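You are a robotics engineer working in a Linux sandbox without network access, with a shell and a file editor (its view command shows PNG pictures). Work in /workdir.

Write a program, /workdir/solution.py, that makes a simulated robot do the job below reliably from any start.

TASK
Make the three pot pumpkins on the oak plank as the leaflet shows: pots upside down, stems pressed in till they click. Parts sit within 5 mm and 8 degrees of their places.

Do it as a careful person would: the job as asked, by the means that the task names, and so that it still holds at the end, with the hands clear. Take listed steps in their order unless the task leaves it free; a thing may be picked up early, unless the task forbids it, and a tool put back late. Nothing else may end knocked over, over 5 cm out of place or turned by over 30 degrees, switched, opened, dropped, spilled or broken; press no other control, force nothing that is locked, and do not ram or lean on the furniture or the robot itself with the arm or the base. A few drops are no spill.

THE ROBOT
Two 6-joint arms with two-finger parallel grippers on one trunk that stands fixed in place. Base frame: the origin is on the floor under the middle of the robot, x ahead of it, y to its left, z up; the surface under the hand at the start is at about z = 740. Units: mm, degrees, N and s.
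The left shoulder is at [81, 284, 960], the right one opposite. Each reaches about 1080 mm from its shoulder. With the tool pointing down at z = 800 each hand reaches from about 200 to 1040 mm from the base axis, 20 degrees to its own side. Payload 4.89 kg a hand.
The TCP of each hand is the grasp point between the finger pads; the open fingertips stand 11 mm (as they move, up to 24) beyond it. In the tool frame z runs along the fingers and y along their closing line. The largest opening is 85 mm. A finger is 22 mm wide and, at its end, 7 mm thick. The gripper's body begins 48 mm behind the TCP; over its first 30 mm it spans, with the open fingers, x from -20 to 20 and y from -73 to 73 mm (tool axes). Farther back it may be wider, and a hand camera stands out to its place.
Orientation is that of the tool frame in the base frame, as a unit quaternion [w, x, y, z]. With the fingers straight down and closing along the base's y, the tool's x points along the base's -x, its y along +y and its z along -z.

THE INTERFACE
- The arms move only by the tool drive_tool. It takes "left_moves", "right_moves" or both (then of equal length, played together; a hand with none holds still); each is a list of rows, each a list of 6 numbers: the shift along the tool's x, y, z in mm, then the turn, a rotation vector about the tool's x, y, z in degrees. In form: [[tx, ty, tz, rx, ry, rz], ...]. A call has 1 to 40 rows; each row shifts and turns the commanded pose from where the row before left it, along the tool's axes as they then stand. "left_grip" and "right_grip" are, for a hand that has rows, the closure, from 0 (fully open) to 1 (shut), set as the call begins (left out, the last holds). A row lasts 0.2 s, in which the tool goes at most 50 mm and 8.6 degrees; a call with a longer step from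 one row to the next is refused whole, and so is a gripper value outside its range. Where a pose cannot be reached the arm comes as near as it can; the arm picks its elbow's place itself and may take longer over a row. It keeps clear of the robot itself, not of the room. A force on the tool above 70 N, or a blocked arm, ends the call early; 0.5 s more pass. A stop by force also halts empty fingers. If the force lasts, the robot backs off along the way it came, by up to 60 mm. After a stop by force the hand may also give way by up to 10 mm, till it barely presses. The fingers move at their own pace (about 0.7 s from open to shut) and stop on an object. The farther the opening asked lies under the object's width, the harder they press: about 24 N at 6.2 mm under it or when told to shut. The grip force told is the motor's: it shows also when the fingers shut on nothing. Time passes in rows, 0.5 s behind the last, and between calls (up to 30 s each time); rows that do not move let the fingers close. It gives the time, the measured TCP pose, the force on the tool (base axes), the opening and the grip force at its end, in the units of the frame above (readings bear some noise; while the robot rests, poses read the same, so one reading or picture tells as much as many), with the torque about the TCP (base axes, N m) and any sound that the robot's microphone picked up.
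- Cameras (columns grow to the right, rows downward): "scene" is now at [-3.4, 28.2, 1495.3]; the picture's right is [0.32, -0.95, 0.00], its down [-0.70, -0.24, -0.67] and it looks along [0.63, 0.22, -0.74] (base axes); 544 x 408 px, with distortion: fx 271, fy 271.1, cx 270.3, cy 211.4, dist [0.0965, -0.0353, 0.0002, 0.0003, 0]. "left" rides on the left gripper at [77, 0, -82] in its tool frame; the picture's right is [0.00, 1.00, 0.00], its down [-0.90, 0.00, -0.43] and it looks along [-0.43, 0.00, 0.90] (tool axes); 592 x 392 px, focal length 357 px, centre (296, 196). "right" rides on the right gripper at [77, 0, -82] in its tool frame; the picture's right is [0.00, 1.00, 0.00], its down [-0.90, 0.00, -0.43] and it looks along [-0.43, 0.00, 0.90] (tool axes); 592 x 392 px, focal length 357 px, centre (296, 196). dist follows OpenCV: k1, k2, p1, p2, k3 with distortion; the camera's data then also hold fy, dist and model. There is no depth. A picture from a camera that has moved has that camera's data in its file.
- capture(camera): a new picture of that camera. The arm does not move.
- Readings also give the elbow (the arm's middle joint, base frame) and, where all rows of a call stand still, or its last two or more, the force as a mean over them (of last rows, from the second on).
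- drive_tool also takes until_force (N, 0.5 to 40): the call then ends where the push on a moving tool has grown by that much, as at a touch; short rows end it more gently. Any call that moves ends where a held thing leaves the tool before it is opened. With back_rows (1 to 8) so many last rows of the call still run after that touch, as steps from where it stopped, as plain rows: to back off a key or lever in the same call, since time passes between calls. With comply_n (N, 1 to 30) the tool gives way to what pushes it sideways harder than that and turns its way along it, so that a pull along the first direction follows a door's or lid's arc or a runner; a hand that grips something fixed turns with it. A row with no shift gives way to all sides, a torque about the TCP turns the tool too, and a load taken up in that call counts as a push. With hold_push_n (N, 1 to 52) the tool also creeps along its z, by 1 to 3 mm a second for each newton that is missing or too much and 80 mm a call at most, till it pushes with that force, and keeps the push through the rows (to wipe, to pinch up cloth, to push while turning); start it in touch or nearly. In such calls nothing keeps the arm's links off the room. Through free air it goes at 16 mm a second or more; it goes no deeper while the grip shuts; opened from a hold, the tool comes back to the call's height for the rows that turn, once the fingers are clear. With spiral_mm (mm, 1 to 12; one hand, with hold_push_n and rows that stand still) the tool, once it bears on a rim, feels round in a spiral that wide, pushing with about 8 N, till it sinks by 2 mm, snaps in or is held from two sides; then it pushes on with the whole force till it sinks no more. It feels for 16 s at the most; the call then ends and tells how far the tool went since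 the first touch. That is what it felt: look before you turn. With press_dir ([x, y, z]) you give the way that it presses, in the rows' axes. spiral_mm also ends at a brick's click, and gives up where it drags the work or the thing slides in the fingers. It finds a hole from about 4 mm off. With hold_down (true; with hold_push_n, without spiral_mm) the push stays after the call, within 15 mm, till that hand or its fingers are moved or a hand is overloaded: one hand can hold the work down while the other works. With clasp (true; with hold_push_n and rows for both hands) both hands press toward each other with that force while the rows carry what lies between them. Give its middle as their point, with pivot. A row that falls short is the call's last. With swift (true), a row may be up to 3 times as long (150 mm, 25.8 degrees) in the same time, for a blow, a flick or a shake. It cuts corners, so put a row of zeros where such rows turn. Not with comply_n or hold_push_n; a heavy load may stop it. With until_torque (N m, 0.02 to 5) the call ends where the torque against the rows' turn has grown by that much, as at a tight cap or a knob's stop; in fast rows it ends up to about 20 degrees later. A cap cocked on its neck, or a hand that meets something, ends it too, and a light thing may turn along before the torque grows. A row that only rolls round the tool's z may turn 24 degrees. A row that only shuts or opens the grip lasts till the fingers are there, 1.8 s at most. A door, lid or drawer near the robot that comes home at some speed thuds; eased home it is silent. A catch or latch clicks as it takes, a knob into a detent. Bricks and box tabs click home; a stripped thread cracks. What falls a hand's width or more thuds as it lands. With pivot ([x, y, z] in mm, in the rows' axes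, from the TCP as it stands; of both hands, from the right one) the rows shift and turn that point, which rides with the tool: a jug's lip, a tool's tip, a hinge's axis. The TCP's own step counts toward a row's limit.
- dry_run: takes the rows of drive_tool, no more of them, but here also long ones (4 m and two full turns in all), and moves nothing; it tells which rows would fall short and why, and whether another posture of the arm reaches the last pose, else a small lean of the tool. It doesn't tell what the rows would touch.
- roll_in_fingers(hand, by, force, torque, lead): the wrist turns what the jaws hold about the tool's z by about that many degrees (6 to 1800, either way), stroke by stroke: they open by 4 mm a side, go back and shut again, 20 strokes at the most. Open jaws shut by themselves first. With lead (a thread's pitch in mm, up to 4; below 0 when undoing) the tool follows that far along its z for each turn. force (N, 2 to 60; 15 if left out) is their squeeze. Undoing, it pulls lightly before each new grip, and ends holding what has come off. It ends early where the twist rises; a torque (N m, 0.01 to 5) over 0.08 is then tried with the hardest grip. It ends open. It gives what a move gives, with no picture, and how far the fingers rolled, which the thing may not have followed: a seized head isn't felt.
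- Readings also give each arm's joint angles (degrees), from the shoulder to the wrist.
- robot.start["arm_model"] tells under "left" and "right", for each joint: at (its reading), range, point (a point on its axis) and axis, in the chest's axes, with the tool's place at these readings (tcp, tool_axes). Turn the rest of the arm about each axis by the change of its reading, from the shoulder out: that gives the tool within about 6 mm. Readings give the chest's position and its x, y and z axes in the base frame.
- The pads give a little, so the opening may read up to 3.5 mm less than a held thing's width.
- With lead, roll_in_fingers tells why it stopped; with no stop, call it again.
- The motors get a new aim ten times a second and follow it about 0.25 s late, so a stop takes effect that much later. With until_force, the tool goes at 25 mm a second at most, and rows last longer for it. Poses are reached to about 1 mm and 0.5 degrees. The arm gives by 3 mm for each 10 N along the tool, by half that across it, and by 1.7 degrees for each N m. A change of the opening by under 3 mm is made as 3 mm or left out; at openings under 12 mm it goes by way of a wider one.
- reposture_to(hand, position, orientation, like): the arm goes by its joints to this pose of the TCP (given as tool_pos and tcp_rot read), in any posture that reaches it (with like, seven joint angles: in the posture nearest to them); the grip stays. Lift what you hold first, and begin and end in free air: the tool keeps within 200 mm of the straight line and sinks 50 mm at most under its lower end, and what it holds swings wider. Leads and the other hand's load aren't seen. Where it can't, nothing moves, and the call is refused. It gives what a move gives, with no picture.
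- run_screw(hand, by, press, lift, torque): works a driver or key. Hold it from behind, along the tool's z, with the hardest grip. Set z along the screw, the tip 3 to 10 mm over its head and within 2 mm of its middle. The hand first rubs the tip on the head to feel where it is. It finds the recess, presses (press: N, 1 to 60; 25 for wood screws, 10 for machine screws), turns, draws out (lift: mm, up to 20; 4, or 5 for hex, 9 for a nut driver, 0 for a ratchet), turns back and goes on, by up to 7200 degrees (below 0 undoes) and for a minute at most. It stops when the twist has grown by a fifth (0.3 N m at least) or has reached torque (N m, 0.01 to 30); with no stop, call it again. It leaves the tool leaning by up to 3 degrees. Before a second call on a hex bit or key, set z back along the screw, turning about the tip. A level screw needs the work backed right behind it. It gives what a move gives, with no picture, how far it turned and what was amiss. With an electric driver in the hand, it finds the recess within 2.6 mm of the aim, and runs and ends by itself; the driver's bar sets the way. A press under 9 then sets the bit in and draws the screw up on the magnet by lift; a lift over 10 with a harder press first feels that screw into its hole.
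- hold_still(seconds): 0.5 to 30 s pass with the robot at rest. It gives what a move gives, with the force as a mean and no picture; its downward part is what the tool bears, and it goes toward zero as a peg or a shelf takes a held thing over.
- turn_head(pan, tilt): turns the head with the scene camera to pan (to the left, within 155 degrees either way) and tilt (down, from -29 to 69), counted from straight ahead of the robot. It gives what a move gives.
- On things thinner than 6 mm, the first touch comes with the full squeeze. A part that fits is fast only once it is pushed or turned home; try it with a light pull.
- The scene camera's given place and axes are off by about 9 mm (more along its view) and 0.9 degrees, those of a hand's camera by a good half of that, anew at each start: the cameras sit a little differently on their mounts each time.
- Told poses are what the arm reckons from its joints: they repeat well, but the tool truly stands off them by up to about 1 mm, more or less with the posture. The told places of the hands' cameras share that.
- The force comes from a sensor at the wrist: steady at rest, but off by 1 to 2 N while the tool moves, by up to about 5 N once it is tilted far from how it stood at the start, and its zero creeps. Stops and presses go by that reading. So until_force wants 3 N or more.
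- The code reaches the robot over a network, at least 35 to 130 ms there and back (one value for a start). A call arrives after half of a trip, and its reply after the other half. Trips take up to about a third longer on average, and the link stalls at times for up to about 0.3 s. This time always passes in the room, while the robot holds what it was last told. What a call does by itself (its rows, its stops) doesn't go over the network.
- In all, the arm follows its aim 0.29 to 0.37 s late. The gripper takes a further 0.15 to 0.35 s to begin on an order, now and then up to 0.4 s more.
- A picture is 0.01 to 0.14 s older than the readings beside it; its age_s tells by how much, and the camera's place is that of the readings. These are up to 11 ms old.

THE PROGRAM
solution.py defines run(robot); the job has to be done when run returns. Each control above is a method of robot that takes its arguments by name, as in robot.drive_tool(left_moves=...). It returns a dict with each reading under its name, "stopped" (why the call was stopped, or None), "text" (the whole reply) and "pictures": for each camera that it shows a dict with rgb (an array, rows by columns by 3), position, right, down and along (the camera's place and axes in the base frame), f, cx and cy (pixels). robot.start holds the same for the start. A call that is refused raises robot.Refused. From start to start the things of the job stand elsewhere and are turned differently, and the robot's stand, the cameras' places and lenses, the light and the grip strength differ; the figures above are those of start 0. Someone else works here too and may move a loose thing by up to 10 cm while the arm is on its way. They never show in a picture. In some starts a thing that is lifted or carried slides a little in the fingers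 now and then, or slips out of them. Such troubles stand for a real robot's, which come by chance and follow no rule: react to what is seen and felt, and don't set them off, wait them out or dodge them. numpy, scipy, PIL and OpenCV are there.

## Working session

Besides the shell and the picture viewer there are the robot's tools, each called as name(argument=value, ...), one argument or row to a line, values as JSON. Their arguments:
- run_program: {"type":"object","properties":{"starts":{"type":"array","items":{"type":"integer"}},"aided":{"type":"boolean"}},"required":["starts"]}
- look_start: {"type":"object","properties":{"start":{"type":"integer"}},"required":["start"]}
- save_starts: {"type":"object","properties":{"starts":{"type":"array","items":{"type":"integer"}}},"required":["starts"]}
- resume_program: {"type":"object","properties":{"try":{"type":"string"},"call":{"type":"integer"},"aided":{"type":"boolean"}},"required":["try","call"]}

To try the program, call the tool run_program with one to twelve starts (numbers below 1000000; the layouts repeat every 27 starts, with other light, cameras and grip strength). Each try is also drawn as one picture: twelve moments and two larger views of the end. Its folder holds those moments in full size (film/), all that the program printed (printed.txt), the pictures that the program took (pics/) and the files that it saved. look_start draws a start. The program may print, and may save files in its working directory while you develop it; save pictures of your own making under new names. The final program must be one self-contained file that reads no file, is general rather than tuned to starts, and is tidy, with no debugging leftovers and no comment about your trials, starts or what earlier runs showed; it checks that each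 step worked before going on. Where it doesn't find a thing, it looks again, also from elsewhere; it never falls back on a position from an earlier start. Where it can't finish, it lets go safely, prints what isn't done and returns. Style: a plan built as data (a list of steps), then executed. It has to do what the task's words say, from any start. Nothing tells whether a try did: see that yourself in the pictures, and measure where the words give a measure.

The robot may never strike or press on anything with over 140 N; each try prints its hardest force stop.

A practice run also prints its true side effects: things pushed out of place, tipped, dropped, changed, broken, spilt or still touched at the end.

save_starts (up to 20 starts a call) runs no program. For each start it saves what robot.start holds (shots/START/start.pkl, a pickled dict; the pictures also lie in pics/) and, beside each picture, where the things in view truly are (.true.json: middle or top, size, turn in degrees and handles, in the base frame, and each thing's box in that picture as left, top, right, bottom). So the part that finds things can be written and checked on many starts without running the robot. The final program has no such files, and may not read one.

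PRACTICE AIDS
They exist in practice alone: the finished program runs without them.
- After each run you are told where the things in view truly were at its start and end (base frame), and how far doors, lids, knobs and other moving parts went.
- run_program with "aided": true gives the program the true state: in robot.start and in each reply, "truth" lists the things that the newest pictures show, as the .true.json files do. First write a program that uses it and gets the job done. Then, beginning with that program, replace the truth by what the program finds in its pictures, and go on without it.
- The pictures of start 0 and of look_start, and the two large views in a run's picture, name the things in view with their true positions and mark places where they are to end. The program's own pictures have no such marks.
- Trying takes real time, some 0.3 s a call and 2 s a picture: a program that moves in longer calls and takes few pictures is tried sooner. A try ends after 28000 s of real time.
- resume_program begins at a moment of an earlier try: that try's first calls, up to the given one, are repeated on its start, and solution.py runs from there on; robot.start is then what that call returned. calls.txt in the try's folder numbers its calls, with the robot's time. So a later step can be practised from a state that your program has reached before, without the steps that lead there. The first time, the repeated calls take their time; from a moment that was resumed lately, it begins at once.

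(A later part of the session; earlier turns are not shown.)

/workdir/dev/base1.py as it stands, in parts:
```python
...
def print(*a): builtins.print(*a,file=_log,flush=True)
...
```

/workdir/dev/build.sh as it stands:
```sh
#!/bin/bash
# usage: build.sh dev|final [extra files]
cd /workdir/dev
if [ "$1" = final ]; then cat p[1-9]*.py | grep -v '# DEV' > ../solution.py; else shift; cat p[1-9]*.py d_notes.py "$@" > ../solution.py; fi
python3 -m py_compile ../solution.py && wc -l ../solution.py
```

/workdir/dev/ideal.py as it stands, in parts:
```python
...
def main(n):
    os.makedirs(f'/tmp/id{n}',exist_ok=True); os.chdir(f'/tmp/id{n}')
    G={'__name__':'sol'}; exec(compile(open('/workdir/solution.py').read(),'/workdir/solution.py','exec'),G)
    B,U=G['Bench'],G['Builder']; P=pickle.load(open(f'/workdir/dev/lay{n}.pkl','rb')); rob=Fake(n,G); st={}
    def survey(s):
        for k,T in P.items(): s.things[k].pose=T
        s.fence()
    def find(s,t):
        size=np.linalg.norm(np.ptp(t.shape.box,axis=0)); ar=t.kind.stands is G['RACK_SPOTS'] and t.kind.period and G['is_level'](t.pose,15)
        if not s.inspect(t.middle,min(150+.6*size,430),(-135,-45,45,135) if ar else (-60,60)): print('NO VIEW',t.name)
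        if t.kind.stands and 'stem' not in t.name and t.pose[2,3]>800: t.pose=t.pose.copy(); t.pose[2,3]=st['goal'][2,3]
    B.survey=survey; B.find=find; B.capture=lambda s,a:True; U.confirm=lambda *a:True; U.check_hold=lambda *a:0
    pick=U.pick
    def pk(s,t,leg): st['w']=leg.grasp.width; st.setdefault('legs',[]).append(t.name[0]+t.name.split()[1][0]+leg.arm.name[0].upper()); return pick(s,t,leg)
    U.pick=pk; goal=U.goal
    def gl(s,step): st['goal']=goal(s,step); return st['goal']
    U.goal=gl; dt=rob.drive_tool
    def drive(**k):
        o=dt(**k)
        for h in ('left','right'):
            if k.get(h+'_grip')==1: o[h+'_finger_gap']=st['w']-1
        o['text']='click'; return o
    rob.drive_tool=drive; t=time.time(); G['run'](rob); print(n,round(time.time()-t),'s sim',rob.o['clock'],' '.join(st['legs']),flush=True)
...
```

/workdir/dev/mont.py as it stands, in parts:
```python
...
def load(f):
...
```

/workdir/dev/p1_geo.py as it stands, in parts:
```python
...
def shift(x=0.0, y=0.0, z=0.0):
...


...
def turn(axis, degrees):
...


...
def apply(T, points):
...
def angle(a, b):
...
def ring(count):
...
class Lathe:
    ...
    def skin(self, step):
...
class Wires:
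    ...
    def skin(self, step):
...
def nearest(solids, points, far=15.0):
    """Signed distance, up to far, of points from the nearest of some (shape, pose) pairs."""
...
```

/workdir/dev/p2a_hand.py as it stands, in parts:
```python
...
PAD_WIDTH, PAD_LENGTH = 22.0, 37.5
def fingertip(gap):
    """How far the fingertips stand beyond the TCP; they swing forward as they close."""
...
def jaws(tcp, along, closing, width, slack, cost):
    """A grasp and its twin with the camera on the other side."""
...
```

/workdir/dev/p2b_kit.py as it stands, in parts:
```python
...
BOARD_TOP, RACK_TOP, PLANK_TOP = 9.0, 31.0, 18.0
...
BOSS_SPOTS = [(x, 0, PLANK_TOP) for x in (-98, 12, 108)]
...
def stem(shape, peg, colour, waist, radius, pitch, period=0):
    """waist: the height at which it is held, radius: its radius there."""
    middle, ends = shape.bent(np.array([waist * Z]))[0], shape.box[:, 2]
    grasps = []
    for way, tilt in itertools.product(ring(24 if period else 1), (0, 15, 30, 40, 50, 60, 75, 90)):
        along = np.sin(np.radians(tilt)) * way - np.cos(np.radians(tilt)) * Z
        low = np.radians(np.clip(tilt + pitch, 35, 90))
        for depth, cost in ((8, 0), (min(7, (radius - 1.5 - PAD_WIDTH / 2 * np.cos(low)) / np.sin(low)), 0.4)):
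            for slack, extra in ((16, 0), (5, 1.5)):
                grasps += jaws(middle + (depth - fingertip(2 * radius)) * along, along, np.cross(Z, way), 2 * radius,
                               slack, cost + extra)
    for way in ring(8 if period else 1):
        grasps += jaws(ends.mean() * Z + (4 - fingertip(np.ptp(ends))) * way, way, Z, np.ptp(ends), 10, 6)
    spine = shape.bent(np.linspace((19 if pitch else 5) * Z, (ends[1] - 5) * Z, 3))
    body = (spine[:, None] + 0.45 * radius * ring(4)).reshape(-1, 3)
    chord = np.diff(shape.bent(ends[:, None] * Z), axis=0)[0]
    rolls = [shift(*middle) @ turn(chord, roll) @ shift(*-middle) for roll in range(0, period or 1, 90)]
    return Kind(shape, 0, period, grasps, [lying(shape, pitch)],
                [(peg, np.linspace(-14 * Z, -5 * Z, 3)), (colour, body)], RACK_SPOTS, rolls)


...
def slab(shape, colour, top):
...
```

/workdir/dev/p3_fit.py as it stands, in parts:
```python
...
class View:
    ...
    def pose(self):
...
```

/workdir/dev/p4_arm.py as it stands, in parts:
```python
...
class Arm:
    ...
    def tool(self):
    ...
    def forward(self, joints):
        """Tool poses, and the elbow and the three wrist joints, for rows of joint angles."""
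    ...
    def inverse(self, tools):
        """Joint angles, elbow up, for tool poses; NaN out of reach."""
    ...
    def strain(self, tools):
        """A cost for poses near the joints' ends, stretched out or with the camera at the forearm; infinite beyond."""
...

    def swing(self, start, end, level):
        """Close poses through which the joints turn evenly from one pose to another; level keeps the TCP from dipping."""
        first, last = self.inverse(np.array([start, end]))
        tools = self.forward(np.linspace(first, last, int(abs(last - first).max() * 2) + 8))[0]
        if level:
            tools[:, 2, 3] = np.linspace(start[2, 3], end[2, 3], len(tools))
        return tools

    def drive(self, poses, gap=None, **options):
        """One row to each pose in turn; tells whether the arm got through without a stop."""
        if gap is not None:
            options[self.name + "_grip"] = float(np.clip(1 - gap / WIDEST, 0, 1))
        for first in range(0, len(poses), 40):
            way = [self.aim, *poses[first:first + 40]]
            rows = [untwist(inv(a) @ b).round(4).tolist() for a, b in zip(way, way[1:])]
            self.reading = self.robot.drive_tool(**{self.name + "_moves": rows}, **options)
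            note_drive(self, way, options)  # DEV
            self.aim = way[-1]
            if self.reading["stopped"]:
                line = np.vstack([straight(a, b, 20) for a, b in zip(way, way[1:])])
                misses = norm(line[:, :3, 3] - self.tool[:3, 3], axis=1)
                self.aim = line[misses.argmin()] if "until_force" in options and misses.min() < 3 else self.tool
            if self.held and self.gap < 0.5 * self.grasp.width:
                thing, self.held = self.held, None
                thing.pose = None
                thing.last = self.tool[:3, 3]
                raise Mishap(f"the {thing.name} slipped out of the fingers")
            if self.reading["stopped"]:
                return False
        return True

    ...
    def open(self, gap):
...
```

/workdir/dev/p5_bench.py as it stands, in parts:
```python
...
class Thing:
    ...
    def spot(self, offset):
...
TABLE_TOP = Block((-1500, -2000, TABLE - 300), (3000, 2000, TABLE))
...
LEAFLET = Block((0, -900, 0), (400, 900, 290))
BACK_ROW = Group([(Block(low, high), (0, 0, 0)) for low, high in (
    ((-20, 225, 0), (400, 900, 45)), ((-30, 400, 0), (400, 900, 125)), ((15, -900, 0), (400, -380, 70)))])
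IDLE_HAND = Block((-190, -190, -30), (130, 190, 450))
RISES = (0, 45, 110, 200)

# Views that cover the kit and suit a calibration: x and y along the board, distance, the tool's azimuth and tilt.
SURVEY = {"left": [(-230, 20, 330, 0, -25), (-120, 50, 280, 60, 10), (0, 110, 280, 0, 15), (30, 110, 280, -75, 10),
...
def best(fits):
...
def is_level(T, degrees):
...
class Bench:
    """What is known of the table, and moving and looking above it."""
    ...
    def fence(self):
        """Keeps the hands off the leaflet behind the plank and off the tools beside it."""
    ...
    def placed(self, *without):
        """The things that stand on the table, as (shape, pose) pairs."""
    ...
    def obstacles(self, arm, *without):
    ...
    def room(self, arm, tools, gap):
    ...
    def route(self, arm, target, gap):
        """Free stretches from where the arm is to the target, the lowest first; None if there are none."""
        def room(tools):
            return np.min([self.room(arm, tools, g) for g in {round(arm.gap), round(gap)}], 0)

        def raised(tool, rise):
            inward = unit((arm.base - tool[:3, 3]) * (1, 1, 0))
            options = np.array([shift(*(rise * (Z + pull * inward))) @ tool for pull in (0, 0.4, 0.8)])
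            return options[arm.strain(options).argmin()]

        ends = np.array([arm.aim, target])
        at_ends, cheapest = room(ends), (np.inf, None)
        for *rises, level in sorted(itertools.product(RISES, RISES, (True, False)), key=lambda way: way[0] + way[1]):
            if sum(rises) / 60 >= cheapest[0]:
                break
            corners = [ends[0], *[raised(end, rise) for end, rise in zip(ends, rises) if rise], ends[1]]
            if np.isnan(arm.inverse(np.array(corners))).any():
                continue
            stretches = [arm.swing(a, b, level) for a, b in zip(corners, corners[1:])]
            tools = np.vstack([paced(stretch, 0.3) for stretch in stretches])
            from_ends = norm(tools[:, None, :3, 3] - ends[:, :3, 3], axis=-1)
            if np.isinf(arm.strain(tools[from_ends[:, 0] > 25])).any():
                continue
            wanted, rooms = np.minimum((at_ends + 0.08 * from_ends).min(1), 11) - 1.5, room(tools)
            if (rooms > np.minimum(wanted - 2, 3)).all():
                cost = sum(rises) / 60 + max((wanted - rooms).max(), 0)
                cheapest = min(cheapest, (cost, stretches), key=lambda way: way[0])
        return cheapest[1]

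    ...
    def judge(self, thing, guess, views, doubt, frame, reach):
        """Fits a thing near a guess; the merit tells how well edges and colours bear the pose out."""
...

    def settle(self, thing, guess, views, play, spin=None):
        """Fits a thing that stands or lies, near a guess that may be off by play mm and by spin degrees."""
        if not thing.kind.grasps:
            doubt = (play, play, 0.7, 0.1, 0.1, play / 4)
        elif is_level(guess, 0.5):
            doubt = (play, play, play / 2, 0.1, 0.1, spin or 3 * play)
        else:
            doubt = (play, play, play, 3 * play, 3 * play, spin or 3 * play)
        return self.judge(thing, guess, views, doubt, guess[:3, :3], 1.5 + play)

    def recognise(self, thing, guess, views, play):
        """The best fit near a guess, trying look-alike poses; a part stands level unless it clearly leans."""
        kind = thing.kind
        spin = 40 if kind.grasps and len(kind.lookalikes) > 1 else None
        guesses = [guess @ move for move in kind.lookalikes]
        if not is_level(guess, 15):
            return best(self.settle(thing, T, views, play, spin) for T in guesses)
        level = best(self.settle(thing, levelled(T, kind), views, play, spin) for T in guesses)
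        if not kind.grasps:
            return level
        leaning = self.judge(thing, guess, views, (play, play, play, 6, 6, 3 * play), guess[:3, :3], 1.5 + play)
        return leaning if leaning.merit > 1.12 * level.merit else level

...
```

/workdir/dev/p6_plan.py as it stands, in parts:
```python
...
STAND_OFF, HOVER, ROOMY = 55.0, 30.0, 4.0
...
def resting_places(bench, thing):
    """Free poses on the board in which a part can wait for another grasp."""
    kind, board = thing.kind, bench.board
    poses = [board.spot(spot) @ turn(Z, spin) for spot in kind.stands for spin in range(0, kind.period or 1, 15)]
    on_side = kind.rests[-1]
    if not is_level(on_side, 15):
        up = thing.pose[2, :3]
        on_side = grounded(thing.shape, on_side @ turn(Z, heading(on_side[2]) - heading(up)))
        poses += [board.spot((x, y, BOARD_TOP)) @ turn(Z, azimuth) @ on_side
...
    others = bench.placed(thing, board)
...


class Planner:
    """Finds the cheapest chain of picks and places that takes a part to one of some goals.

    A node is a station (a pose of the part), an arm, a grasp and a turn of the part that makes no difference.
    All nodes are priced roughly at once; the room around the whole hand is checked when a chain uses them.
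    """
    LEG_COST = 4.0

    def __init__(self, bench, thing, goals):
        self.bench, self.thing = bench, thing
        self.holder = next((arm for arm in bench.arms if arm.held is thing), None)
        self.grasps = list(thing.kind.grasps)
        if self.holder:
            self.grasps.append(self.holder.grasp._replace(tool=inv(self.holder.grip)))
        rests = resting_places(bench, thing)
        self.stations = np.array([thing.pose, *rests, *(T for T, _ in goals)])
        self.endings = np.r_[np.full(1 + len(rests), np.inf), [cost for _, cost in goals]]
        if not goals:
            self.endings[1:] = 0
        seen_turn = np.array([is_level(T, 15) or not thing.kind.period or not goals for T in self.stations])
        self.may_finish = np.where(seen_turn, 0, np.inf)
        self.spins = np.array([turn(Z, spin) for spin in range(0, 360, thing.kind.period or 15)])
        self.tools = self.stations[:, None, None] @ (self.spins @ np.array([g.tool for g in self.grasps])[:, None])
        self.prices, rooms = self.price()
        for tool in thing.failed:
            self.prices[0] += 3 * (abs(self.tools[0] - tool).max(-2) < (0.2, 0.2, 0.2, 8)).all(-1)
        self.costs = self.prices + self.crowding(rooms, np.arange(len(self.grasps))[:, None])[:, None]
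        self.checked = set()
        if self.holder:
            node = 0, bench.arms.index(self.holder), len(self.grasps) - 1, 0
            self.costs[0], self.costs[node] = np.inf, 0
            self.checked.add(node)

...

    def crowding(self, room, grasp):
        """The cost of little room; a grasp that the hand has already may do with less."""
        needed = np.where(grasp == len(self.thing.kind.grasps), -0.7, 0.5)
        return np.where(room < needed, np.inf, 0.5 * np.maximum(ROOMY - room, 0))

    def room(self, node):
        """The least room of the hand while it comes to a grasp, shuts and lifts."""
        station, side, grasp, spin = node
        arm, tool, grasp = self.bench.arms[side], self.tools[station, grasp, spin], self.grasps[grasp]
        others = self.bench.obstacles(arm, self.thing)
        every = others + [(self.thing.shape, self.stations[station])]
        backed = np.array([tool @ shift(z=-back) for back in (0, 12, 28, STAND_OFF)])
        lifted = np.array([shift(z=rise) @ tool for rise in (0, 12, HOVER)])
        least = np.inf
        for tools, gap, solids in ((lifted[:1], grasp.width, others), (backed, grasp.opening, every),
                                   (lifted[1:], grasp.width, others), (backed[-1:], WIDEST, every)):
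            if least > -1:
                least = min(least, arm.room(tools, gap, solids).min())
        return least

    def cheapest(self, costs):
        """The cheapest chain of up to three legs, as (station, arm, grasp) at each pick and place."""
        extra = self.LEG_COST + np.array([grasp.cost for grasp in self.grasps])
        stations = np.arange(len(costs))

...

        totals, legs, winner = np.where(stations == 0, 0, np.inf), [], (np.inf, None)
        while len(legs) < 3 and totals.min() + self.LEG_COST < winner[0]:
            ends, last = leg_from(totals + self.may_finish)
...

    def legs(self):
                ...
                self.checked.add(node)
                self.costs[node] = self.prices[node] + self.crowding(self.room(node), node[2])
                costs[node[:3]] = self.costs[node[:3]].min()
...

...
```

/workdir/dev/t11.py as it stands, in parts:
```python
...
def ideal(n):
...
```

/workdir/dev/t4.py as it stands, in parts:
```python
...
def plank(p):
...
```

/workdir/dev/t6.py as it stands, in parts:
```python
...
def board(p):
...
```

```bash
cd /workdir && python3 - <<'E'
p='dev/ideal.py'; s=open(p).read()
s=s.replace("    pick=U.pick\n","""    route=B.route
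    def rt(s,arm,target,gap):
        r=route(s,arm,target,gap)
        if r is None and sys._getframe(1).f_code.co_name=='travel':
            e=np.array([arm.aim,target]); print('NOROUTE',arm.held and arm.held.name,e[:,:3,3].round().tolist(),arm.inverse(e).round().tolist(),s.room(arm,e,arm.gap).round(1),arm.strain(e).round(1))
            for lv in (0,1):
                t=G['paced'](arm.swing(G['shift'](z=110)@e[0],G['shift'](z=110)@e[1],lv),.4); print('  ',s.room(arm,t,arm.gap).round()[::2],arm.strain(t).round()[::2])
        return r
    B.route=rt
    pick=U.pick
""")
open(p,'w').write(s)
E
OMP_NUM_THREADS=1 timeout 560 python3 dev/ideal.py 4 5 16 | cut -c1-250; grep plan /tmp/id5/log.txt | cut -c1-220;  grep plan /tmp/id13/log.txt | tail -7| cut -c1-220
```

```text
NOROUTE middle pot [[652.0, 481.0, 808.0], [847.0, 166.0, 839.0]] [[-4.0, 38.0, 115.0, 173.0, 131.0, 58.0], [22.0, 61.0, 72.0, 167.0, 143.0, -131.0]] [9.4 9. ] [0. 0.]
   [14. 14. 14. 14. 14. 14. 14. 14. 14. 14. 14. 14. 14. 14. 14. 14. 14. 14. 14. 14. 14. 14. 14. 14. 14. 14. 14. 14. 14. 14. 14.] [ 0.  0.  0.  0.  0.  0.  0.  0.  0.  0.  1.  1. inf inf inf inf inf inf inf inf inf inf  1.  1.  0.  0.  0.  0.  0.  0. 
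   [14. 14. 14. 14. 14. 14. 14. 14. 14. 14. 14. 14. 14. 14. 14. 14. 14. 14. 14. 14. 14. 14. 14. 14. 14. 14. 14. 14. 14. 14. 14.] [ 0.  0.  0.  0.  0.  0.  0.  0.  0.  0.  1.  1. inf inf inf inf inf inf inf inf inf inf  1.  1.  0.  0.  0.  0.  0.  0. 
Stopped: the left hand found no free way. Not done: middle pot, little pot, first collar, second collar, third collar, green leaf, yellow leaf, red leaf, birch stem, cork stem, knob stem.
4 17 s sim 163.8 lpL lpL lpL mpL mpL
NOROUTE middle pot [[843.0, 273.0, 846.0], [798.0, 383.0, 849.0]] [[4.0, 54.0, 52.0, 100.0, 100.0, 35.0], [8.0, 62.0, 50.0, 75.0, 146.0, -109.0]] [14. 14.] [0. 0.]
   [14. 14. 14. 14. 14. 14. 14. 14. 14. 14. 14. 14. 14. 14. 14. 14. 14. 14. 14. 14. 14. 14. 14. 14. 14. 14. 14.] [ 0.  0.  0.  0.  0.  0.  0.  0.  0.  0.  0.  0.  0.  1.  1.  2. inf inf inf  2.  1.  1.  0.  0.  0.  0.  0.]
   [14. 14. 14. 14. 14. 14. 14. 14. 14. 14. 14. 14. 14. 14. 14. 14. 14. 14. 14. 14. 14. 14. 14. 14. 14. 14. 14.] [ 0.  0.  0.  0.  0.  0.  0.  0.  0.  0.  0.  0.  0.  1.  1.  2. inf inf inf  2.  1.  1.  0.  0.  0.  0.  0.]
Stopped: the left hand found no free way. Not done: middle pot, little pot, first collar, second collar, third collar, green leaf, yellow leaf, red leaf, birch stem, cork stem, knob stem.
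5 10 s sim 120.8 lpL lpL lpL mpL
NOROUTE middle pot [[659.0, 324.0, 846.0], [596.0, 401.0, 848.0]] [[-3.0, 31.0, 93.0, 111.0, 91.0, 85.0], [10.0, 38.0, 99.0, 100.0, 148.0, -105.0]] [14. 14.] [0.  0.2]
   [14. 14. 14. 14. 14. 14. 14. 14. 14. 14. 14. 14. 14. 14. 14. 14. 14. 14. 14. 14. 14. 14. 14. 14. 14. 14. 14. 14. 14. 14. 14. 14. 14. 14. 14.] [ 0.  0.  0.  0.  0.  0.  0.  0.  0.  0.  0.  0.  0.  0.  0.  0.  0.  0.  0.  0.  1.  1.  2. inf inf inf 
   [14. 14. 14. 14. 14. 14. 14. 14. 14. 14. 14. 14. 14. 14. 14. 14. 14. 14. 14. 14. 14. 14. 14. 14. 14. 14. 14. 14. 14. 14. 14. 14. 14. 14. 14.] [ 0.  0.  0.  0.  0.  0.  0.  0.  0.  0.  0.  0.  0.  0.  0.  0.  0.  0.  0.  0.  1.  1.  2. inf inf inf 
Stopped: the left hand found no free way. Not done: middle pot, little pot, first collar, second collar, third collar, green leaf, yellow leaf, red leaf, birch stem, cork stem, knob stem.
16 13 s sim 128.2 lpL lpL lpL mpL
plan large pot 241 [(0, 'L', 0, 0.1, 7.2, 12), (7, 'L', 0, 1.6, 7.2, 63), (7, 'L', 44, 1.5, 5.7, 37), (9, 'L', 44, 0.5, 5.7, 36), (9, 'L', 26, 1.7, 5.0, 66), (47, 'L', 26, 1.3, 5.0, 40)]
plan large pot 208 [(0, 'L', 50, 0.0, 7.2, 12), (7, 'L', 50, 1.6, 7.2, 63), (7, 'L', 44, 1.5, 5.7, 37), (9, 'L', 44, 0.5, 5.7, 36), (9, 'L', 26, 1.7, 5.0, 66), (47, 'L', 26, 1.3, 5.0, 40)]
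plan large pot 23 [(0, 'L', 44, 1.5, 5.7, 37), (9, 'L', 44, 0.5, 5.7, 36), (9, 'L', 26, 1.7, 5.0, 66), (47, 'L', 26, 1.3, 5.0, 40)]
plan large pot 17 [(0, 'L', 50, 0.0, 5.7, 37), (9, 'L', 50, 0.5, 5.7, 36), (9, 'L', 26, 1.7, 5.0, 66), (47, 'L', 26, 1.3, 5.0, 40)]
plan large pot 4 [(0, 'L', 26, 1.7, 5.0, 66), (48, 'L', 26, 1.3, 5.0, 40)]
plan large pot 2 [(0, 'L', 50, 0.0, 5.0, 66), (48, 'L', 50, 1.3, 5.0, 40)]
plan middle pot 16 [(0, 'L', 1, 0.1, 7.1, 12), (11, 'L', 1, 1.7, 6.0, 64), (11, 'L', 32, 1.2, 7.5, 55), (145, 'L', 32, 2.2, 8.9, 50)]
plan middle pot 13 [(0, 'L', 50, 0.0, 7.1, 12), (11, 'L', 50, 1.7, 6.0, 64), (11, 'L', 32, 1.2, 7.5, 55), (145, 'L', 32, 2.2, 8.9, 50)]
plan red leaf 2 [(0, 'L', 276, 0.0, 8.3, 5), (145, 'L', 276, 0.2, 4.2, 5)]
plan birch stem 9 [(0, 'R', 1539, 1.6, 1.1, 20), (337, 'R', 1539, 1.3, 1.8, 20), (337, 'L', 301, 2.3, 0.8, 30), (4, 'L', 301, 1.4, 7.2, 60), (4, 'L', 521, 0.1, 5.6, 15), (361, 'L', 521, 0.1, 5.6, 15)]
plan birch stem 9 [(0, 'R', 1552, 0.0, 1.1, 20), (337, 'R', 1552, 1.3, 1.8, 20), (337, 'L', 301, 2.3, 0.8, 30), (4, 'L', 301, 1.4, 7.2, 60), (4, 'L', 521, 0.1, 5.6, 15), (361, 'L', 521, 0.1, 5.6, 15)]
plan birch stem 7 [(0, 'L', 301, 2.3, 0.8, 30), (4, 'L', 301, 1.4, 7.2, 60), (4, 'L', 521, 0.1, 5.6, 15), (361, 'L', 521, 0.1, 5.6, 15)]
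plan birch stem 7 [(0, 'L', 1552, 0.0, 0.8, 30), (4, 'L', 1552, 1.4, 7.2, 60), (4, 'L', 521, 0.1, 5.6, 15), (361, 'L', 521, 0.1, 5.6, 15)]
plan birch stem 2 [(0, 'L', 521, 0.1, 5.6, 15), (361, 'L', 521, 0.1, 5.6, 15)]
plan birch stem 2 [(0, 'L', 1552, 0.0, 5.6, 15), (361, 'L', 1552, 0.1, 5.6, 15)]
```

```bash
cd /workdir && python3 - <<'E'
p='/workdir/dev/p4_arm.py'; s=open(p).read()
i=s.index('    def swing(self'); j=s.index('    def drive(self')
s=s[:i]+'''    def swing(self, start, end, level, straighten):
        """Close poses through which the joints turn evenly from one pose to another.

        level keeps the TCP from dipping; straighten unbends the wrist midway, so that the camera clears the forearm.
        """
        first, last = self.inverse(np.array([start, end]))
        joints = np.linspace(first, last, int(abs(last - first).max() * 2) + 8)
        if straighten and abs(last - first)[5] > 30:
            joints[:, 4] -= 0.6 * (joints[:, 4] - 90) * np.sin(np.linspace(0, np.pi, len(joints)))
        tools = self.forward(joints)[0]
        if level:
            tools[:, 2, 3] = np.linspace(start[2, 3], end[2, 3], len(tools))
        return tools

'''+s[j:]
open(p,'w').write(s)
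p='/workdir/dev/p5_bench.py'; s=open(p).read()
s=s.replace('''        for *rises, level in sorted(itertools.product(RISES, RISES, (True, False)), key=lambda way: way[0] + way[1]):
            if sum(rises) / 60 >= cheapest[0]:
                break
''','''        for rises, manner in itertools.product(sorted(itertools.product(RISES, RISES), key=sum), MANNERS):
            if sum(rises) / 60 >= cheapest[0]:
                break
''').replace('arm.swing(a, b, level)','arm.swing(a, b, *manner)')
s=s.replace('RISES = (0, 45, 110, 200)\n','RISES = (0, 45, 110, 200)\nMANNERS = list(itertools.product((True, False), (False, True)))\n')
open(p,'w').write(s)
E
sed -i 's/e\[1\],lv)/e[1],lv,1)/' dev/ideal.py; dev/build.sh dev
python3 dev/sv.py runs/010_start40 2 1 11 13 12 15
(OMP_NUM_THREADS=1 timeout 570 python3 dev/ideal.py 4 5 19 21 22 > /tmp/o0 2>&1 & OMP_NUM_THREADS=1 timeout 570 python3 dev/ideal.py 7 16 23 25 26 > /tmp/o1 2>&1; wait); cat /tmp/o0 /tmp/o1 | cut -c1-250
```

```text
1540 ../solution.py
4 124 s sim 792.4 lpL lpL lpL mpL mpL lpL lpL fcL scL tcL glL ylL rlR bsR bsR bsL csL csL ksR
Stopped: no grasp takes the cork stem to its place. Not done: cork stem, knob stem.
5 75 s sim 728.8 lpL lpL lpL mpL mpL lpL lpL fcL scL tcR glR glL ylR ylL rlR rlR bsR bsL
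19 84 s sim 769.6 lpL lpL lpL mpL mpL lpL lpL fcL scL tcL glL ylL rlR rlL bsL bsR bsL csR ksR
21 97 s sim 737.2 lpL lpL lpL mpL mpL lpL lpL fcL scL tcL glL ylL rlL bsR bsR bsL csR ksR
22 82 s sim 750.8 lpL lpL lpL mpL mpL lpL lpL fcL scL tcL glL ylL rlL bsL bsL csL ksR ksL
7 96 s sim 750.4 lpL lpL lpL mpL mpL lpL lpL fcL scL tcL glL ylL rlL bsR bsR bsL csR ksR
Stopped: no grasp takes the birch stem to its place. Not done: birch stem, cork stem, knob stem.
16 62 s sim 502.0 lpL lpL lpL mpL mpL lpL lpL fcL scL tcR glL ylL rlL
23 96 s sim 691.8 lpL lpL lpL mpL mpL lpL lpL fcL scL tcL glL ylL rlL bsL bsL csL ksR
25 90 s sim 731.2 lpL lpL lpL mpL mpL lpL lpL fcL scL tcL glL ylL rlL bsR bsR bsL csR ksR
Stopped: no grasp takes the large pot to its place. Not done: large pot, middle pot, little pot, first collar, second collar, third collar, green leaf, yellow leaf, red leaf, birch stem, cork stem, knob stem.
Traceback (most recent call last):
  File "/workdir/dev/ideal.py", line 37, in <module>
    for n in sys.argv[1:]: main(int(n))
                           ~~~~^^^^^^^^
  File "/workdir/dev/ideal.py", line 36, in main
    rob.drive_tool=drive; t=time.time(); G['run'](rob); print(n,round(time.time()-t),'s sim',rob.o['clock'],' '.join(st['legs']),flush=True)
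                                                                                                                     ~~^^^^^^^^
KeyError: 'legs'
```

View /workdir/pics/a.png

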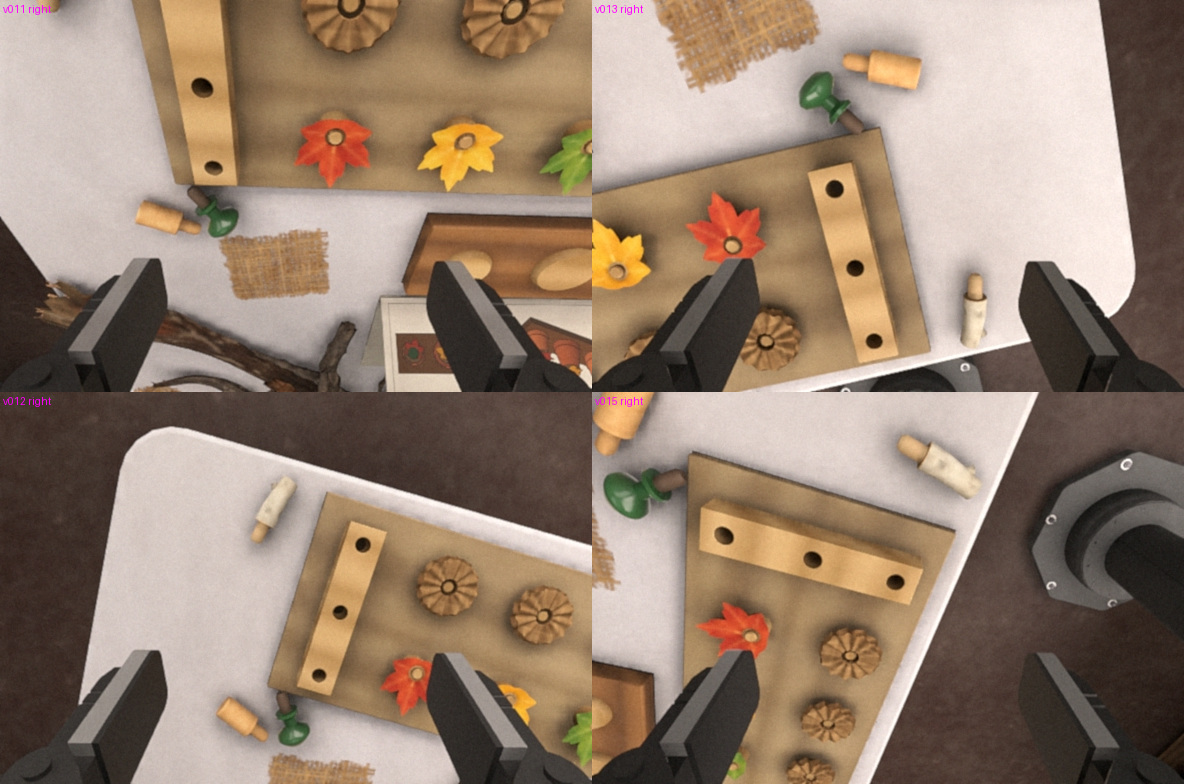

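```bash
cd /workdir && cat > dev/t15.py <<'E'
exec(open('dev/lib2.py').read())
import sys
def mk(n):
    class R: start=pickle.load(open(f'shots/{n}/start.pkl','rb'))
    b=Bench(R)
    for k,T in pickle.load(open(f'dev/lay{n}.pkl','rb')).items(): b.things[k].pose=T
    b.fence(); return b
def why(b,k,goal,station=0):
    th=b.things[k]; P=Planner(b,th,[(goal,0)]); print(k,th.middle,'plank',b.plank.pose[:2,3],'stations',len(P.stations),'finite',np.isfinite(P.prices[station]).sum((1,2)),np.isfinite(P.costs[station]).sum((1,2)))
    nodes=np.argwhere(np.isfinite(P.prices[station])); rs=[]
    for a,g,v in nodes[::max(1,len(nodes)//600)]: rs.append((P.room((station,a,g,v)),a,g,v))
    rs.sort(reverse=True)
    for r,a,g,v in rs[:3]:
        arm=b.arms[a]; tool=P.tools[station,g,v]; gr=P.grasps[g]; sol=b.obstacles(arm,th)+[(th.shape,P.stations[station])]
        names={id(t.shape):t.name for t in b.things.values()}|{id(TABLE_TOP):'table',id(BACK_ROW):'back',id(LEAFLET):'leaflet'}
        print('  ',round(r,1),a,g,round(angle(tool[:3,2],-Z)),[(names.get(id(s[0])),round(float(x),1)) for s in sol for x in [arm.room(np.array([tool@shift(z=-d) for d in (0,12,28)]),gr.opening,[s]).min()] if x<3])
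    return P
if __name__=='__main__':
  for n,k,i in ((5,'cork stem',1),(13,'cork stem',1),(16,'birch stem',0),(26,'large pot',0)):
    b=mk(n); P=why(b,k,b.plank.spot(BOSS_SPOTS[i])@shift(z=(90 if 'stem' in k else 0)))
  why(b,k,b.plank.spot(BOSS_SPOTS[0]),-1)
E
OMP_NUM_THREADS=1 python3 dev/t15.py
```

```text
cork stem [ 933.18 -164.97  750.69] plank [997.39  78.47] stations 77 finite [ 91 105] [0 0]
   -2.6 1 65 1 [('board', -0.4)]
   -2.6 1 64 1 [('board', -0.4)]
   -2.9 1 59 1 [('board', -3.3), ('table', 2.9), ('cork stem', 2.2)]
cork stem [ 888.86 -144.68  749.56] plank [941.33 240.23] stations 77 finite [ 83 355] [ 0 12]
   0.4 1 47 31 [('table', 0.6), ('cork stem', 2.2)]
   0.4 1 46 31 [('table', 0.6), ('cork stem', 2.2)]
   0.4 1 45 31 [('table', 1.5)]
birch stem [ 679.56 -316.85  747.79] plank [797.51  80.37] stations 146 finite [243 342] [0 0]
   -1.0 1 503 20 [('board', 2.5), ('table', -0.9), ('birch stem', 1.2)]
   -1.0 1 502 20 [('board', 2.5), ('table', -0.9), ('birch stem', 1.2)]
   -1.0 1 501 20 [('board', -0.1), ('table', -0.4)]
large pot [831.52 522.46 790.86] plank [998.15 179.89] stations 42 finite [46  0] [46  0]
   7.2 0 1 12 []
   7.2 0 1 12 []
   7.2 0 1 12 []
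large pot [831.52 522.46 790.86] plank [998.15 179.89] stations 42 finite [330   0] [323   0]
   10.0 0 13 10 []
   10.0 0 13 10 []
   10.0 0 13 10 []
```

```bash
cd /workdir && python3 - <<'E'
p='/workdir/dev/p6_plan.py'; s=open(p).read()
s=s.replace('''        poses += [board.spot((x, y, BOARD_TOP)) @ turn(Z, azimuth) @ on_side
                  for x in range(-330, 10, 48) for y in (-20, 20) for azimuth in range(0, 360, 20)]
    others = bench.placed(thing, board)
    return [T for T in poses if nearest(others, apply(T, thing.skin), 30.0).min() > (8 if is_level(T, 15) else 18)]
''','''        poses += [board.spot((x, y, BOARD_TOP)) @ turn(Z, azimuth) @ on_side
                  for x in range(-330, 10, 55 if kind.stands else 22) for y in (-35, 20) for azimuth in range(0, 360, 20)]
    others = bench.placed(thing, board)
    return [T for T in poses if nearest(others, apply(T, thing.skin), 30.0).min() > (8 if is_level(T, 15) else 12)]
''')
i=s.index('    def crowding(self'); j=s.index('    def room(self, node):')
s=s[:i]+s[j:]
s=s.replace('''

class Planner:''','''

def crowding(room):
    """The cost of little room; where nothing else will do, the fingers may brush what is near."""
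    return np.where(room < -2.5, np.inf, 0.5 * np.maximum(ROOMY - room, 0) + 6 * np.maximum(0.5 - room, 0))


class Planner:''')
s=s.replace("self.crowding(rooms, np.arange(len(self.grasps))[:, None])[:, None]","crowding(rooms)[:, None]").replace("self.crowding(self.room(node), node[2])","crowding(self.room(node))")
s=s.replace("if least > -1:","if least > -2.5:")
s=s.replace("while len(legs) < 3 and","while len(legs) < 4 and").replace("up to three legs","up to four legs")
open(p,'w').write(s)
p='/workdir/dev/p2b_kit.py'; s=open(p).read()
s=s.replace('''        for depth, cost in ((8, 0), (min(7, (radius - 1.5 - PAD_WIDTH / 2 * np.cos(low)) / np.sin(low)), 0.4)):
            for slack, extra in ((16, 0), (5, 1.5)):
                grasps += jaws(middle + (depth - fingertip(2 * radius)) * along, along, np.cross(Z, way), 2 * radius,
                               slack, cost + extra)
    for way in ring(8 if period else 1):
        grasps += jaws(ends.mean() * Z + (4 - fingertip(np.ptp(ends))) * way, way, Z, np.ptp(ends), 10, 6)
''','''        clear = min(7, (radius - 1.8 - PAD_WIDTH / 2 * np.cos(low)) / np.sin(low))
        for depth, slack, cost in ((8, 16, 0), (clear, 16, 0.4), (clear, 6, 1.6), (min(clear, 2.5), 6, 3)):
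            if tilt > 45 or depth == 8:
                grasps += jaws(middle + (depth - fingertip(2 * radius)) * along, along, np.cross(Z, way), 2 * radius,
                               slack, cost)
    for way, (depth, cost) in itertools.product(ring(12 if period else 1), ((4, 5), (0.5, 7))):
        grasps += jaws(ends.mean() * Z + (depth - fingertip(np.ptp(ends))) * way, way, Z, np.ptp(ends), 10, cost)
''')
s=s.replace("if tilt > 45 or depth == 8:","if tilt + pitch > 35 or depth == 8:")
open(p,'w').write(s)
p='/workdir/dev/p5_bench.py'; s=open(p).read()
s=s.replace('''            return best(self.settle(thing, T, views, play, spin) for T in guesses)
''','''            return self.bedded(thing, best(self.settle(thing, T, views, play, spin) for T in guesses))
''')
s=s.replace('''    def recognise(self''','''    def bedded(self, thing, result):
        """The fit of a lying part, raised or lowered by a little till it just touches what is under it."""
        points = apply(result.pose, thing.shape.skin(2))
        under = [(TABLE_TOP, np.eye(4))] + [(slab.shape, slab.pose) for slab in (self.board, self.plank)]
        gap = nearest(under, points[points[:, 2] < np.median(points[:, 2]) - 4]).min()
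        return result._replace(pose=shift(z=-np.clip(gap, -1.5, 0.7)) @ result.pose)

    def recognise(self''')
open(p,'w').write(s)
E
dev/build.sh dev
(OMP_NUM_THREADS=1 timeout 570 python3 dev/ideal.py 26 5 0 > /tmp/o0 2>&1 & OMP_NUM_THREADS=1 timeout 570 python3 dev/ideal.py 16 13 7 > /tmp/o1 2>&1; wait); cat /tmp/o0 /tmp/o1 | cut -c1-250; for n in 26 5 13 16; do grep "^plan" /tmp/id$n/log.txt | grep "stem\|large" | awk '!s[$2]++' | cut -c1-250; done
```

```text
1548 ../solution.py
26 91 s sim 823.8 lpL lpL mpL mpL lpL lpL fcL scL tcL glL glL ylL ylL rlR rlL bsR bsL csR csL ksR ksL
5 93 s sim 842.4 lpL lpL mpL mpL lpL lpR fcL scL tcR glR glL ylR ylL rlR rlR bsR bsL csR csL ksR
0 92 s sim 661.4 lpL lpL mpL mpL lpL lpL fcL scL tcL glL ylL rlL bsR bsL csR ksL
16 95 s sim 665.2 lpL lpL mpL mpL lpL lpL fcL scL tcR glL ylL rlL bsR bsL csL ksR
13 86 s sim 724.4 lpL lpL mpL mpL lpL lpL fcL scL tcL glL ylL rlL bsR bsL csR ksR ksL
7 81 s sim 673.0 lpL lpL mpL mpL lpL lpL fcL scL tcL glL ylL rlL bsR bsL csR ksR
plan large pot 37 [(0, 'L', 1, 0.1, 7.2, 12), (9, 'L', 1, 1.6, 6.3, 63), (9, 'L', 32, 1.3, 4.3, 57), (121, 'L', 32, 2.2, 5.0, 50)]
plan birch stem 52 [(0, 'R', 497, 1.8, 1.0, 23), (4, 'R', 497, 5.1, 2.2, 75), (4, 'L', 143, 0.4, 6.4, 30), (325, 'L', 143, 0.4, 6.4, 30)]
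plan cork stem 5 [(0, 'R', 32, 1.1, 1.9, 14), (236, 'R', 32, 1.2, 1.9, 15), (236, 'L', 25, 1.7, 1.9, 30), (256, 'L', 25, 1.4, 5.6, 60)]
plan knob stem 14 [(0, 'R', 38, 0.8, 3.1, 4), (233, 'R', 38, 0.6, 3.7, 11), (233, 'L', 31, 0.3, 3.8, 19), (256, 'L', 31, 1.4, 7.8, 60)]
plan large pot 126 [(0, 'L', 1, 0.1, 7.2, 12), (9, 'L', 1, 3.8, 6.6, 63), (9, 'L', 26, 1.8, 5.0, 66), (117, 'L', 26, 1.3, 5.0, 40)]
plan birch stem 21 [(0, 'R', 8, 2.1, 1.4, 45), (24, 'R', 8, 1.3, 8.2, 40), (24, 'L', 143, 0.4, 6.4, 30), (325, 'L', 143, 0.4, 6.4, 30)]
plan cork stem 7 [(0, 'R', 48, 2.7, 0.8, 1), (184, 'R', 48, 0.1, 4.8, 15), (184, 'L', 25, 1.7, 1.9, 30), (256, 'L', 25, 1.4, 5.6, 60)]
plan knob stem 12 [(0, 'R', 31, 2.2, 0.5, 22), (256, 'R', 31, 1.4, 7.8, 60)]
plan large pot 61 [(0, 'L', 1, 0.1, 7.2, 12), (9, 'L', 1, 1.7, 6.2, 64), (9, 'L', 32, 1.3, 4.6, 57), (121, 'L', 32, 2.2, 5.0, 50)]
plan birch stem 7 [(0, 'R', 209, 3.2, 0.4, 31), (7, 'R', 209, 1.4, 7.2, 60), (7, 'L', 233, 0.1, 5.5, 15), (325, 'L', 233, 0.1, 5.5, 15)]
plan cork stem 2 [(0, 'R', 25, 2.3, 0.7, 31), (256, 'R', 25, 3.7, 5.6, 60)]
plan knob stem 4 [(0, 'R', 45, 0.0, 5.5, 6), (228, 'R', 45, 1.8, 4.5, 12), (228, 'L', 29, 0.4, 3.6, 18), (256, 'L', 29, 1.4, 7.8, 60)]
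plan large pot 811 [(0, 'L', 1, 0.1, 7.2, 12), (73, 'L', 1, 1.6, 7.2, 63), (73, 'L', 39, 3.1, 2.5, 48), (123, 'L', 39, 1.4, 5.4, 60)]
plan birch stem 52 [(0, 'R', 359, 2.1, 0.5, 20), (6, 'R', 359, 5.1, 2.0, 75), (6, 'L', 0, 0.0, 7.8, 0), (325, 'L', 0, 0.0, 7.8, 0)]
plan cork stem 12 [(0, 'L', 25, 2.3, 0.6, 30), (255, 'L', 25, 1.4, 5.6, 60)]
plan knob stem 13 [(0, 'R', 35, 2.6, 0.7, 42), (256, 'R', 35, 2.1, 2.8, 60)]
```

```bash
cd /workdir && python3 - <<'E'
p='/workdir/dev/p5_bench.py'; s=open(p).read()
i=s.index('    def settle(self'); j=s.index('    def recognise(self')
s=s[:i]+'''    def settle(self, thing, guess, views, play, spin=None):
        """Fits a thing that stands or lies, near a guess that may be off by play mm and by spin degrees."""
        lying = not is_level(guess, 15)
        if not thing.kind.grasps:
            doubt = (play, play, 0.7, 0.1, 0.1, play / 4)
        elif is_level(guess, 0.5):
            doubt = (play, play, play / 2, 0.1, 0.1, spin or 3 * play)
        else:
            doubt = (play, play, play, 3 * play, 3 * play, spin or 3 * play)
        result = self.judge(thing, guess, views, doubt, guess[:3, :3], 1.5 + play)
        return result._replace(pose=self.bedded(thing, result.pose)) if lying else result

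    def bedded(self, thing, T):
        """The pose of a lying part, raised or lowered by a little till it just touches what is under it."""
        points = apply(T, thing.shape.skin(2))
        underside = points[points[:, 2] < np.percentile(points[:, 2], 30)]
        gap = nearest([(TABLE_TOP, np.eye(4)), *self.placed(thing)], underside).min()
        return shift(z=-np.clip(gap, -1.5, 0.7)) @ T

'''+s[j:]
s=s.replace("return self.bedded(thing, best(self.settle(thing, T, views, play, spin) for T in guesses))","return best(self.settle(thing, T, views, play, spin) for T in guesses)")
open(p,'w').write(s)
E
dev/build.sh dev
```

```text
1550 ../solution.py
```

run_program(
  starts=[27,34,53,43],
  aided=true,
)

```text
start 27: the program ran to its end; ended at 743 s after 256 calls; force stops 0; side effects: none; picture: runs/012_start27/film.png
truly, at the start (base frame, mm): oak display plank middle [848.0, 180.0, 752.0], turned -90.0 degrees; large pumpkin pot middle [674.0, 566.0, 790.0], turned -90.0 degrees; burlap collar middle [625.0, 146.0, 761.0], turned -90.0 degrees; green maple leaf middle [721.0, 146.0, 766.0], turned -90.0 degrees; middle pumpkin pot middle [674.0, 456.0, 784.0], turned -90.0 degrees; burlap collar middle [625.0, 56.0, 761.0], turned -90.0 degrees; yellow maple leaf middle [721.0, 56.0, 766.0], turned -90.0 degrees; little pumpkin pot middle [673.0, 359.0, 778.0], turned -90.0 degrees; burlap collar middle [624.0, -34.0, 761.0], turned -90.0 degrees; red maple leaf middle [721.0, -34.0, 766.0], turned -90.0 degrees; birch twig stem middle [629.0, -156.0, 758.0], turned 60.0 degrees; cork stem middle [788.0, -131.0, 751.0], turned -157.0 degrees; green knob stem middle [782.0, -67.0, 752.0], turned -84.0 degrees; pumpkin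 parts board middle [672.0, 231.0, 755.0], turned -90.0 degrees; cabinet handle middle [855.0, 475.0, 758.0], turned -78.0 degrees; cabinet knob middle [965.0, 440.0, 756.0], turned -90.0 degrees
truly, at the end (base frame, mm): oak display plank middle [848.0, 180.0, 752.0], turned -90.0 degrees; large pumpkin pot middle [639.0, 559.0, 786.0], turned -10.0 degrees; burlap collar middle [625.0, 146.0, 761.0], turned -90.0 degrees; green maple leaf middle [721.0, 146.0, 766.0], turned -90.0 degrees; middle pumpkin pot middle [674.0, 456.0, 784.0], turned -90.0 degrees; burlap collar middle [625.0, 56.0, 761.0], turned -90.0 degrees; yellow maple leaf middle [721.0, 56.0, 766.0], turned -90.0 degrees; little pumpkin pot middle [673.0, 359.0, 778.0], turned -90.0 degrees; burlap collar middle [624.0, -34.0, 761.0], turned -90.0 degrees; red maple leaf middle [721.0, -34.0, 766.0], turned -90.0 degrees; birch twig stem middle [629.0, -156.0, 758.0], turned 60.0 degrees; cork stem middle [788.0, -131.0, 751.0], turned -157.0 degrees; green knob stem middle [782.0, -67.0, 752.0], turned -84.0 degrees
truly, parts that move: glue gun switch slides from 0 (shut) to 12 (open) mm: 0 at the start, 0 to 0 on the way, 0 at the end; glue gun trigger turns from 0 (shut) to 18 (open) degrees: -0 at the start, -0 to -0 on the way, -0 at the end
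Stopped: the large pot did not come to sit in its place. Not done: large pot, middle pot, little pot, first collar, second collar, third collar, green leaf, yellow leaf, red leaf, birch stem, cork stem, knob stem.

start 34: the program ran to its end; ended at 1148 s after 441 calls; force stops 0; side effects: none; picture: runs/012_start34/film.png
truly, at the start (base frame, mm): oak display plank middle [948.0, 230.0, 752.0], turned -90.0 degrees; large pumpkin pot middle [783.0, 573.0, 790.0], turned -92.0 degrees; burlap collar middle [721.0, 155.0, 761.0], turned -92.0 degrees; green maple leaf middle [817.0, 152.0, 766.0], turned -92.0 degrees; middle pumpkin pot middle [779.0, 463.0, 784.0], turned -92.0 degrees; burlap collar middle [717.0, 65.0, 761.0], turned -92.0 degrees; yellow maple leaf middle [814.0, 62.0, 766.0], turned -92.0 degrees; little pumpkin pot middle [775.0, 366.0, 778.0], turned -92.0 degrees; burlap collar middle [714.0, -25.0, 761.0], turned -92.0 degrees; red maple leaf middle [811.0, -28.0, 766.0], turned -92.0 degrees; birch twig stem middle [835.0, -176.0, 749.0], turned 87.0 degrees; cork stem middle [678.0, -154.0, 758.0], turned 12.0 degrees; green knob stem middle [894.0, -70.0, 752.0], turned -19.0 degrees; pumpkin parts board middle [771.0, 238.0, 755.0], turned -92.0 degrees
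truly, at the end (base frame, mm): oak display plank middle [948.0, 230.0, 752.0], turned -90.0 degrees; large pumpkin pot middle [947.0, 327.0, 799.0], turned -100.0 degrees; burlap collar middle [947.0, 328.0, 844.0], turned -90.0 degrees; green maple leaf middle [936.0, 333.0, 851.0], turned 60.0 degrees; middle pumpkin pot middle [948.0, 217.0, 793.0], turned -92.0 degrees; burlap collar middle [948.0, 216.0, 832.0], turned -90.0 degrees; yellow maple leaf middle [933.0, 212.0, 839.0], turned 110.0 degrees; little pumpkin pot middle [949.0, 122.0, 787.0], turned -88.0 degrees; burlap collar middle [950.0, 121.0, 820.0], turned -91.0 degrees; red maple leaf middle [933.0, 125.0, 827.0], turned 75.0 degrees; birch twig stem middle [835.0, -176.0, 749.0], turned 87.0 degrees; cork stem middle [678.0, -154.0, 758.0], turned 12.0 degrees; green knob stem middle [894.0, -70.0, 752.0], turned -19.0 degrees
truly, parts that move: glue gun trigger turns from 0 (shut) to 18 (open) degrees: -0 at the start, -0 to -0 on the way, -0 at the end
Stopped: the birch stem did not come to sit in its place. Not done: birch stem, cork stem, knob stem.

start 53: the program ran to its end; ended at 1297 s after 543 calls; force stops 0; side effects: pumpkin stem twig is still touched; picture: runs/012_start53/film.png
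truly, at the start (base frame, mm): oak display plank middle [998.0, 180.0, 752.0], turned -90.0 degrees; large pumpkin pot middle [831.0, 522.0, 790.0], turned -90.0 degrees; burlap collar middle [784.0, 102.0, 761.0], turned -90.0 degrees; green maple leaf middle [880.0, 102.0, 766.0], turned -90.0 degrees; middle pumpkin pot middle [831.0, 412.0, 784.0], turned -90.0 degrees; burlap collar middle [783.0, 12.0, 761.0], turned -90.0 degrees; yellow maple leaf middle [880.0, 12.0, 766.0], turned -90.0 degrees; little pumpkin pot middle [831.0, 315.0, 778.0], turned -90.0 degrees; burlap collar middle [783.0, -78.0, 761.0], turned -90.0 degrees; red maple leaf middle [880.0, -78.0, 766.0], turned -90.0 degrees; birch twig stem middle [705.0, -101.0, 749.0], turned -119.0 degrees; cork stem middle [827.0, -252.0, 751.0], turned 88.0 degrees; green knob stem middle [907.0, -234.0, 752.0], turned -131.0 degrees; pumpkin parts board middle [831.0, 187.0, 755.0], turned -90.0 degrees
truly, at the end (base frame, mm): oak display plank middle [998.0, 180.0, 752.0], turned -90.0 degrees; large pumpkin pot middle [997.0, 279.0, 799.0], turned 143.0 degrees; burlap collar middle [998.0, 280.0, 844.0], turned -90.0 degrees; green maple leaf middle [986.0, 287.0, 851.0], turned 61.0 degrees; middle pumpkin pot middle [999.0, 167.0, 793.0], turned -130.0 degrees; burlap collar middle [998.0, 167.0, 832.0], turned -90.0 degrees; yellow maple leaf middle [987.0, 162.0, 839.0], turned 110.0 degrees; little pumpkin pot middle [999.0, 72.0, 787.0], turned -29.0 degrees; red maple leaf middle [984.0, 76.0, 827.0], turned 75.0 degrees; birch twig stem middle [507.0, -561.0, 1093.0], turned 41.0 degrees; cork stem middle [827.0, -252.0, 751.0], turned 88.0 degrees; green knob stem middle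 [907.0, -234.0, 752.0], turned -131.0 degrees
truly, parts that move: glue gun trigger turns from 0 (shut) to 18 (open) degrees: -0 at the start, -0 to -0 on the way, -0 at the end
Stopped: the birch stem could not be set down. Not done: birch stem, cork stem, knob stem.

start 43: the program ran to its end; ended at 1241 s after 449 calls; force stops 0; side effects: none; picture: runs/012_start43/film.png
truly, at the start (base frame, mm): oak display plank middle [798.0, 80.0, 752.0], turned -90.0 degrees; large pumpkin pot middle [627.0, 434.0, 790.0], turned -92.0 degrees; burlap collar middle [568.0, 16.0, 761.0], turned -92.0 degrees; green maple leaf middle [664.0, 13.0, 766.0], turned -92.0 degrees; middle pumpkin pot middle [623.0, 325.0, 784.0], turned -92.0 degrees; burlap collar middle [565.0, -74.0, 761.0], turned -92.0 degrees; yellow maple leaf middle [662.0, -77.0, 766.0], turned -92.0 degrees; little pumpkin pot middle [621.0, 228.0, 778.0], turned -92.0 degrees; burlap collar middle [563.0, -164.0, 761.0], turned -92.0 degrees; red maple leaf middle [659.0, -167.0, 766.0], turned -92.0 degrees; birch twig stem middle [680.0, -315.0, 749.0], turned 104.0 degrees; cork stem middle [612.0, -358.0, 751.0], turned -132.0 degrees; green knob stem middle [630.0, -282.0, 761.0], turned 22.0 degrees; pumpkin parts board middle [617.0, 100.0, 755.0], turned -92.0 degrees; burlap square middle [817.0, -202.0, 741.0], its own corners [[755.0, -152.0, 740.0], [770.0, -261.0, 740.0], [878.0, -250.0, 741.0], [864.0, -142.0, 741.0]], 100% lying open; cabinet handle middle [805.0, 375.0, 758.0], turned -78.0 degrees
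truly, at the end (base frame, mm): oak display plank middle [798.0, 80.0, 752.0], turned -90.0 degrees; large pumpkin pot middle [797.0, 177.0, 799.0], turned -48.0 degrees; burlap collar middle [797.0, 177.0, 844.0], turned 90.0 degrees; green maple leaf middle [784.0, 184.0, 851.0], turned 60.0 degrees; middle pumpkin pot middle [797.0, 69.0, 793.0], turned -51.0 degrees; burlap collar middle [797.0, 69.0, 832.0], turned -90.0 degrees; yellow maple leaf middle [782.0, 64.0, 839.0], turned 110.0 degrees; little pumpkin pot middle [800.0, -28.0, 787.0], turned -50.0 degrees; burlap collar middle [800.0, -28.0, 820.0], turned -89.0 degrees; red maple leaf middle [786.0, -24.0, 827.0], turned 75.0 degrees; birch twig stem middle [582.0, 159.0, 758.0], turned -116.0 degrees; cork stem middle [612.0, -358.0, 751.0], turned -132.0 degrees; green knob stem middle [630.0, -282.0, 761.0], turned 24.0 degrees
truly, parts that move: glue gun switch slides from 0 (shut) to 12 (open) mm: 0 at the start, 0 to 0 on the way, 0 at the end; glue gun trigger turns from 0 (shut) to 18 (open) degrees: -0 at the start, -0 to -0 on the way, -0 at the end
Stopped: the birch stem did not come to sit in its place. Not done: birch stem, cork stem, knob stem.
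```

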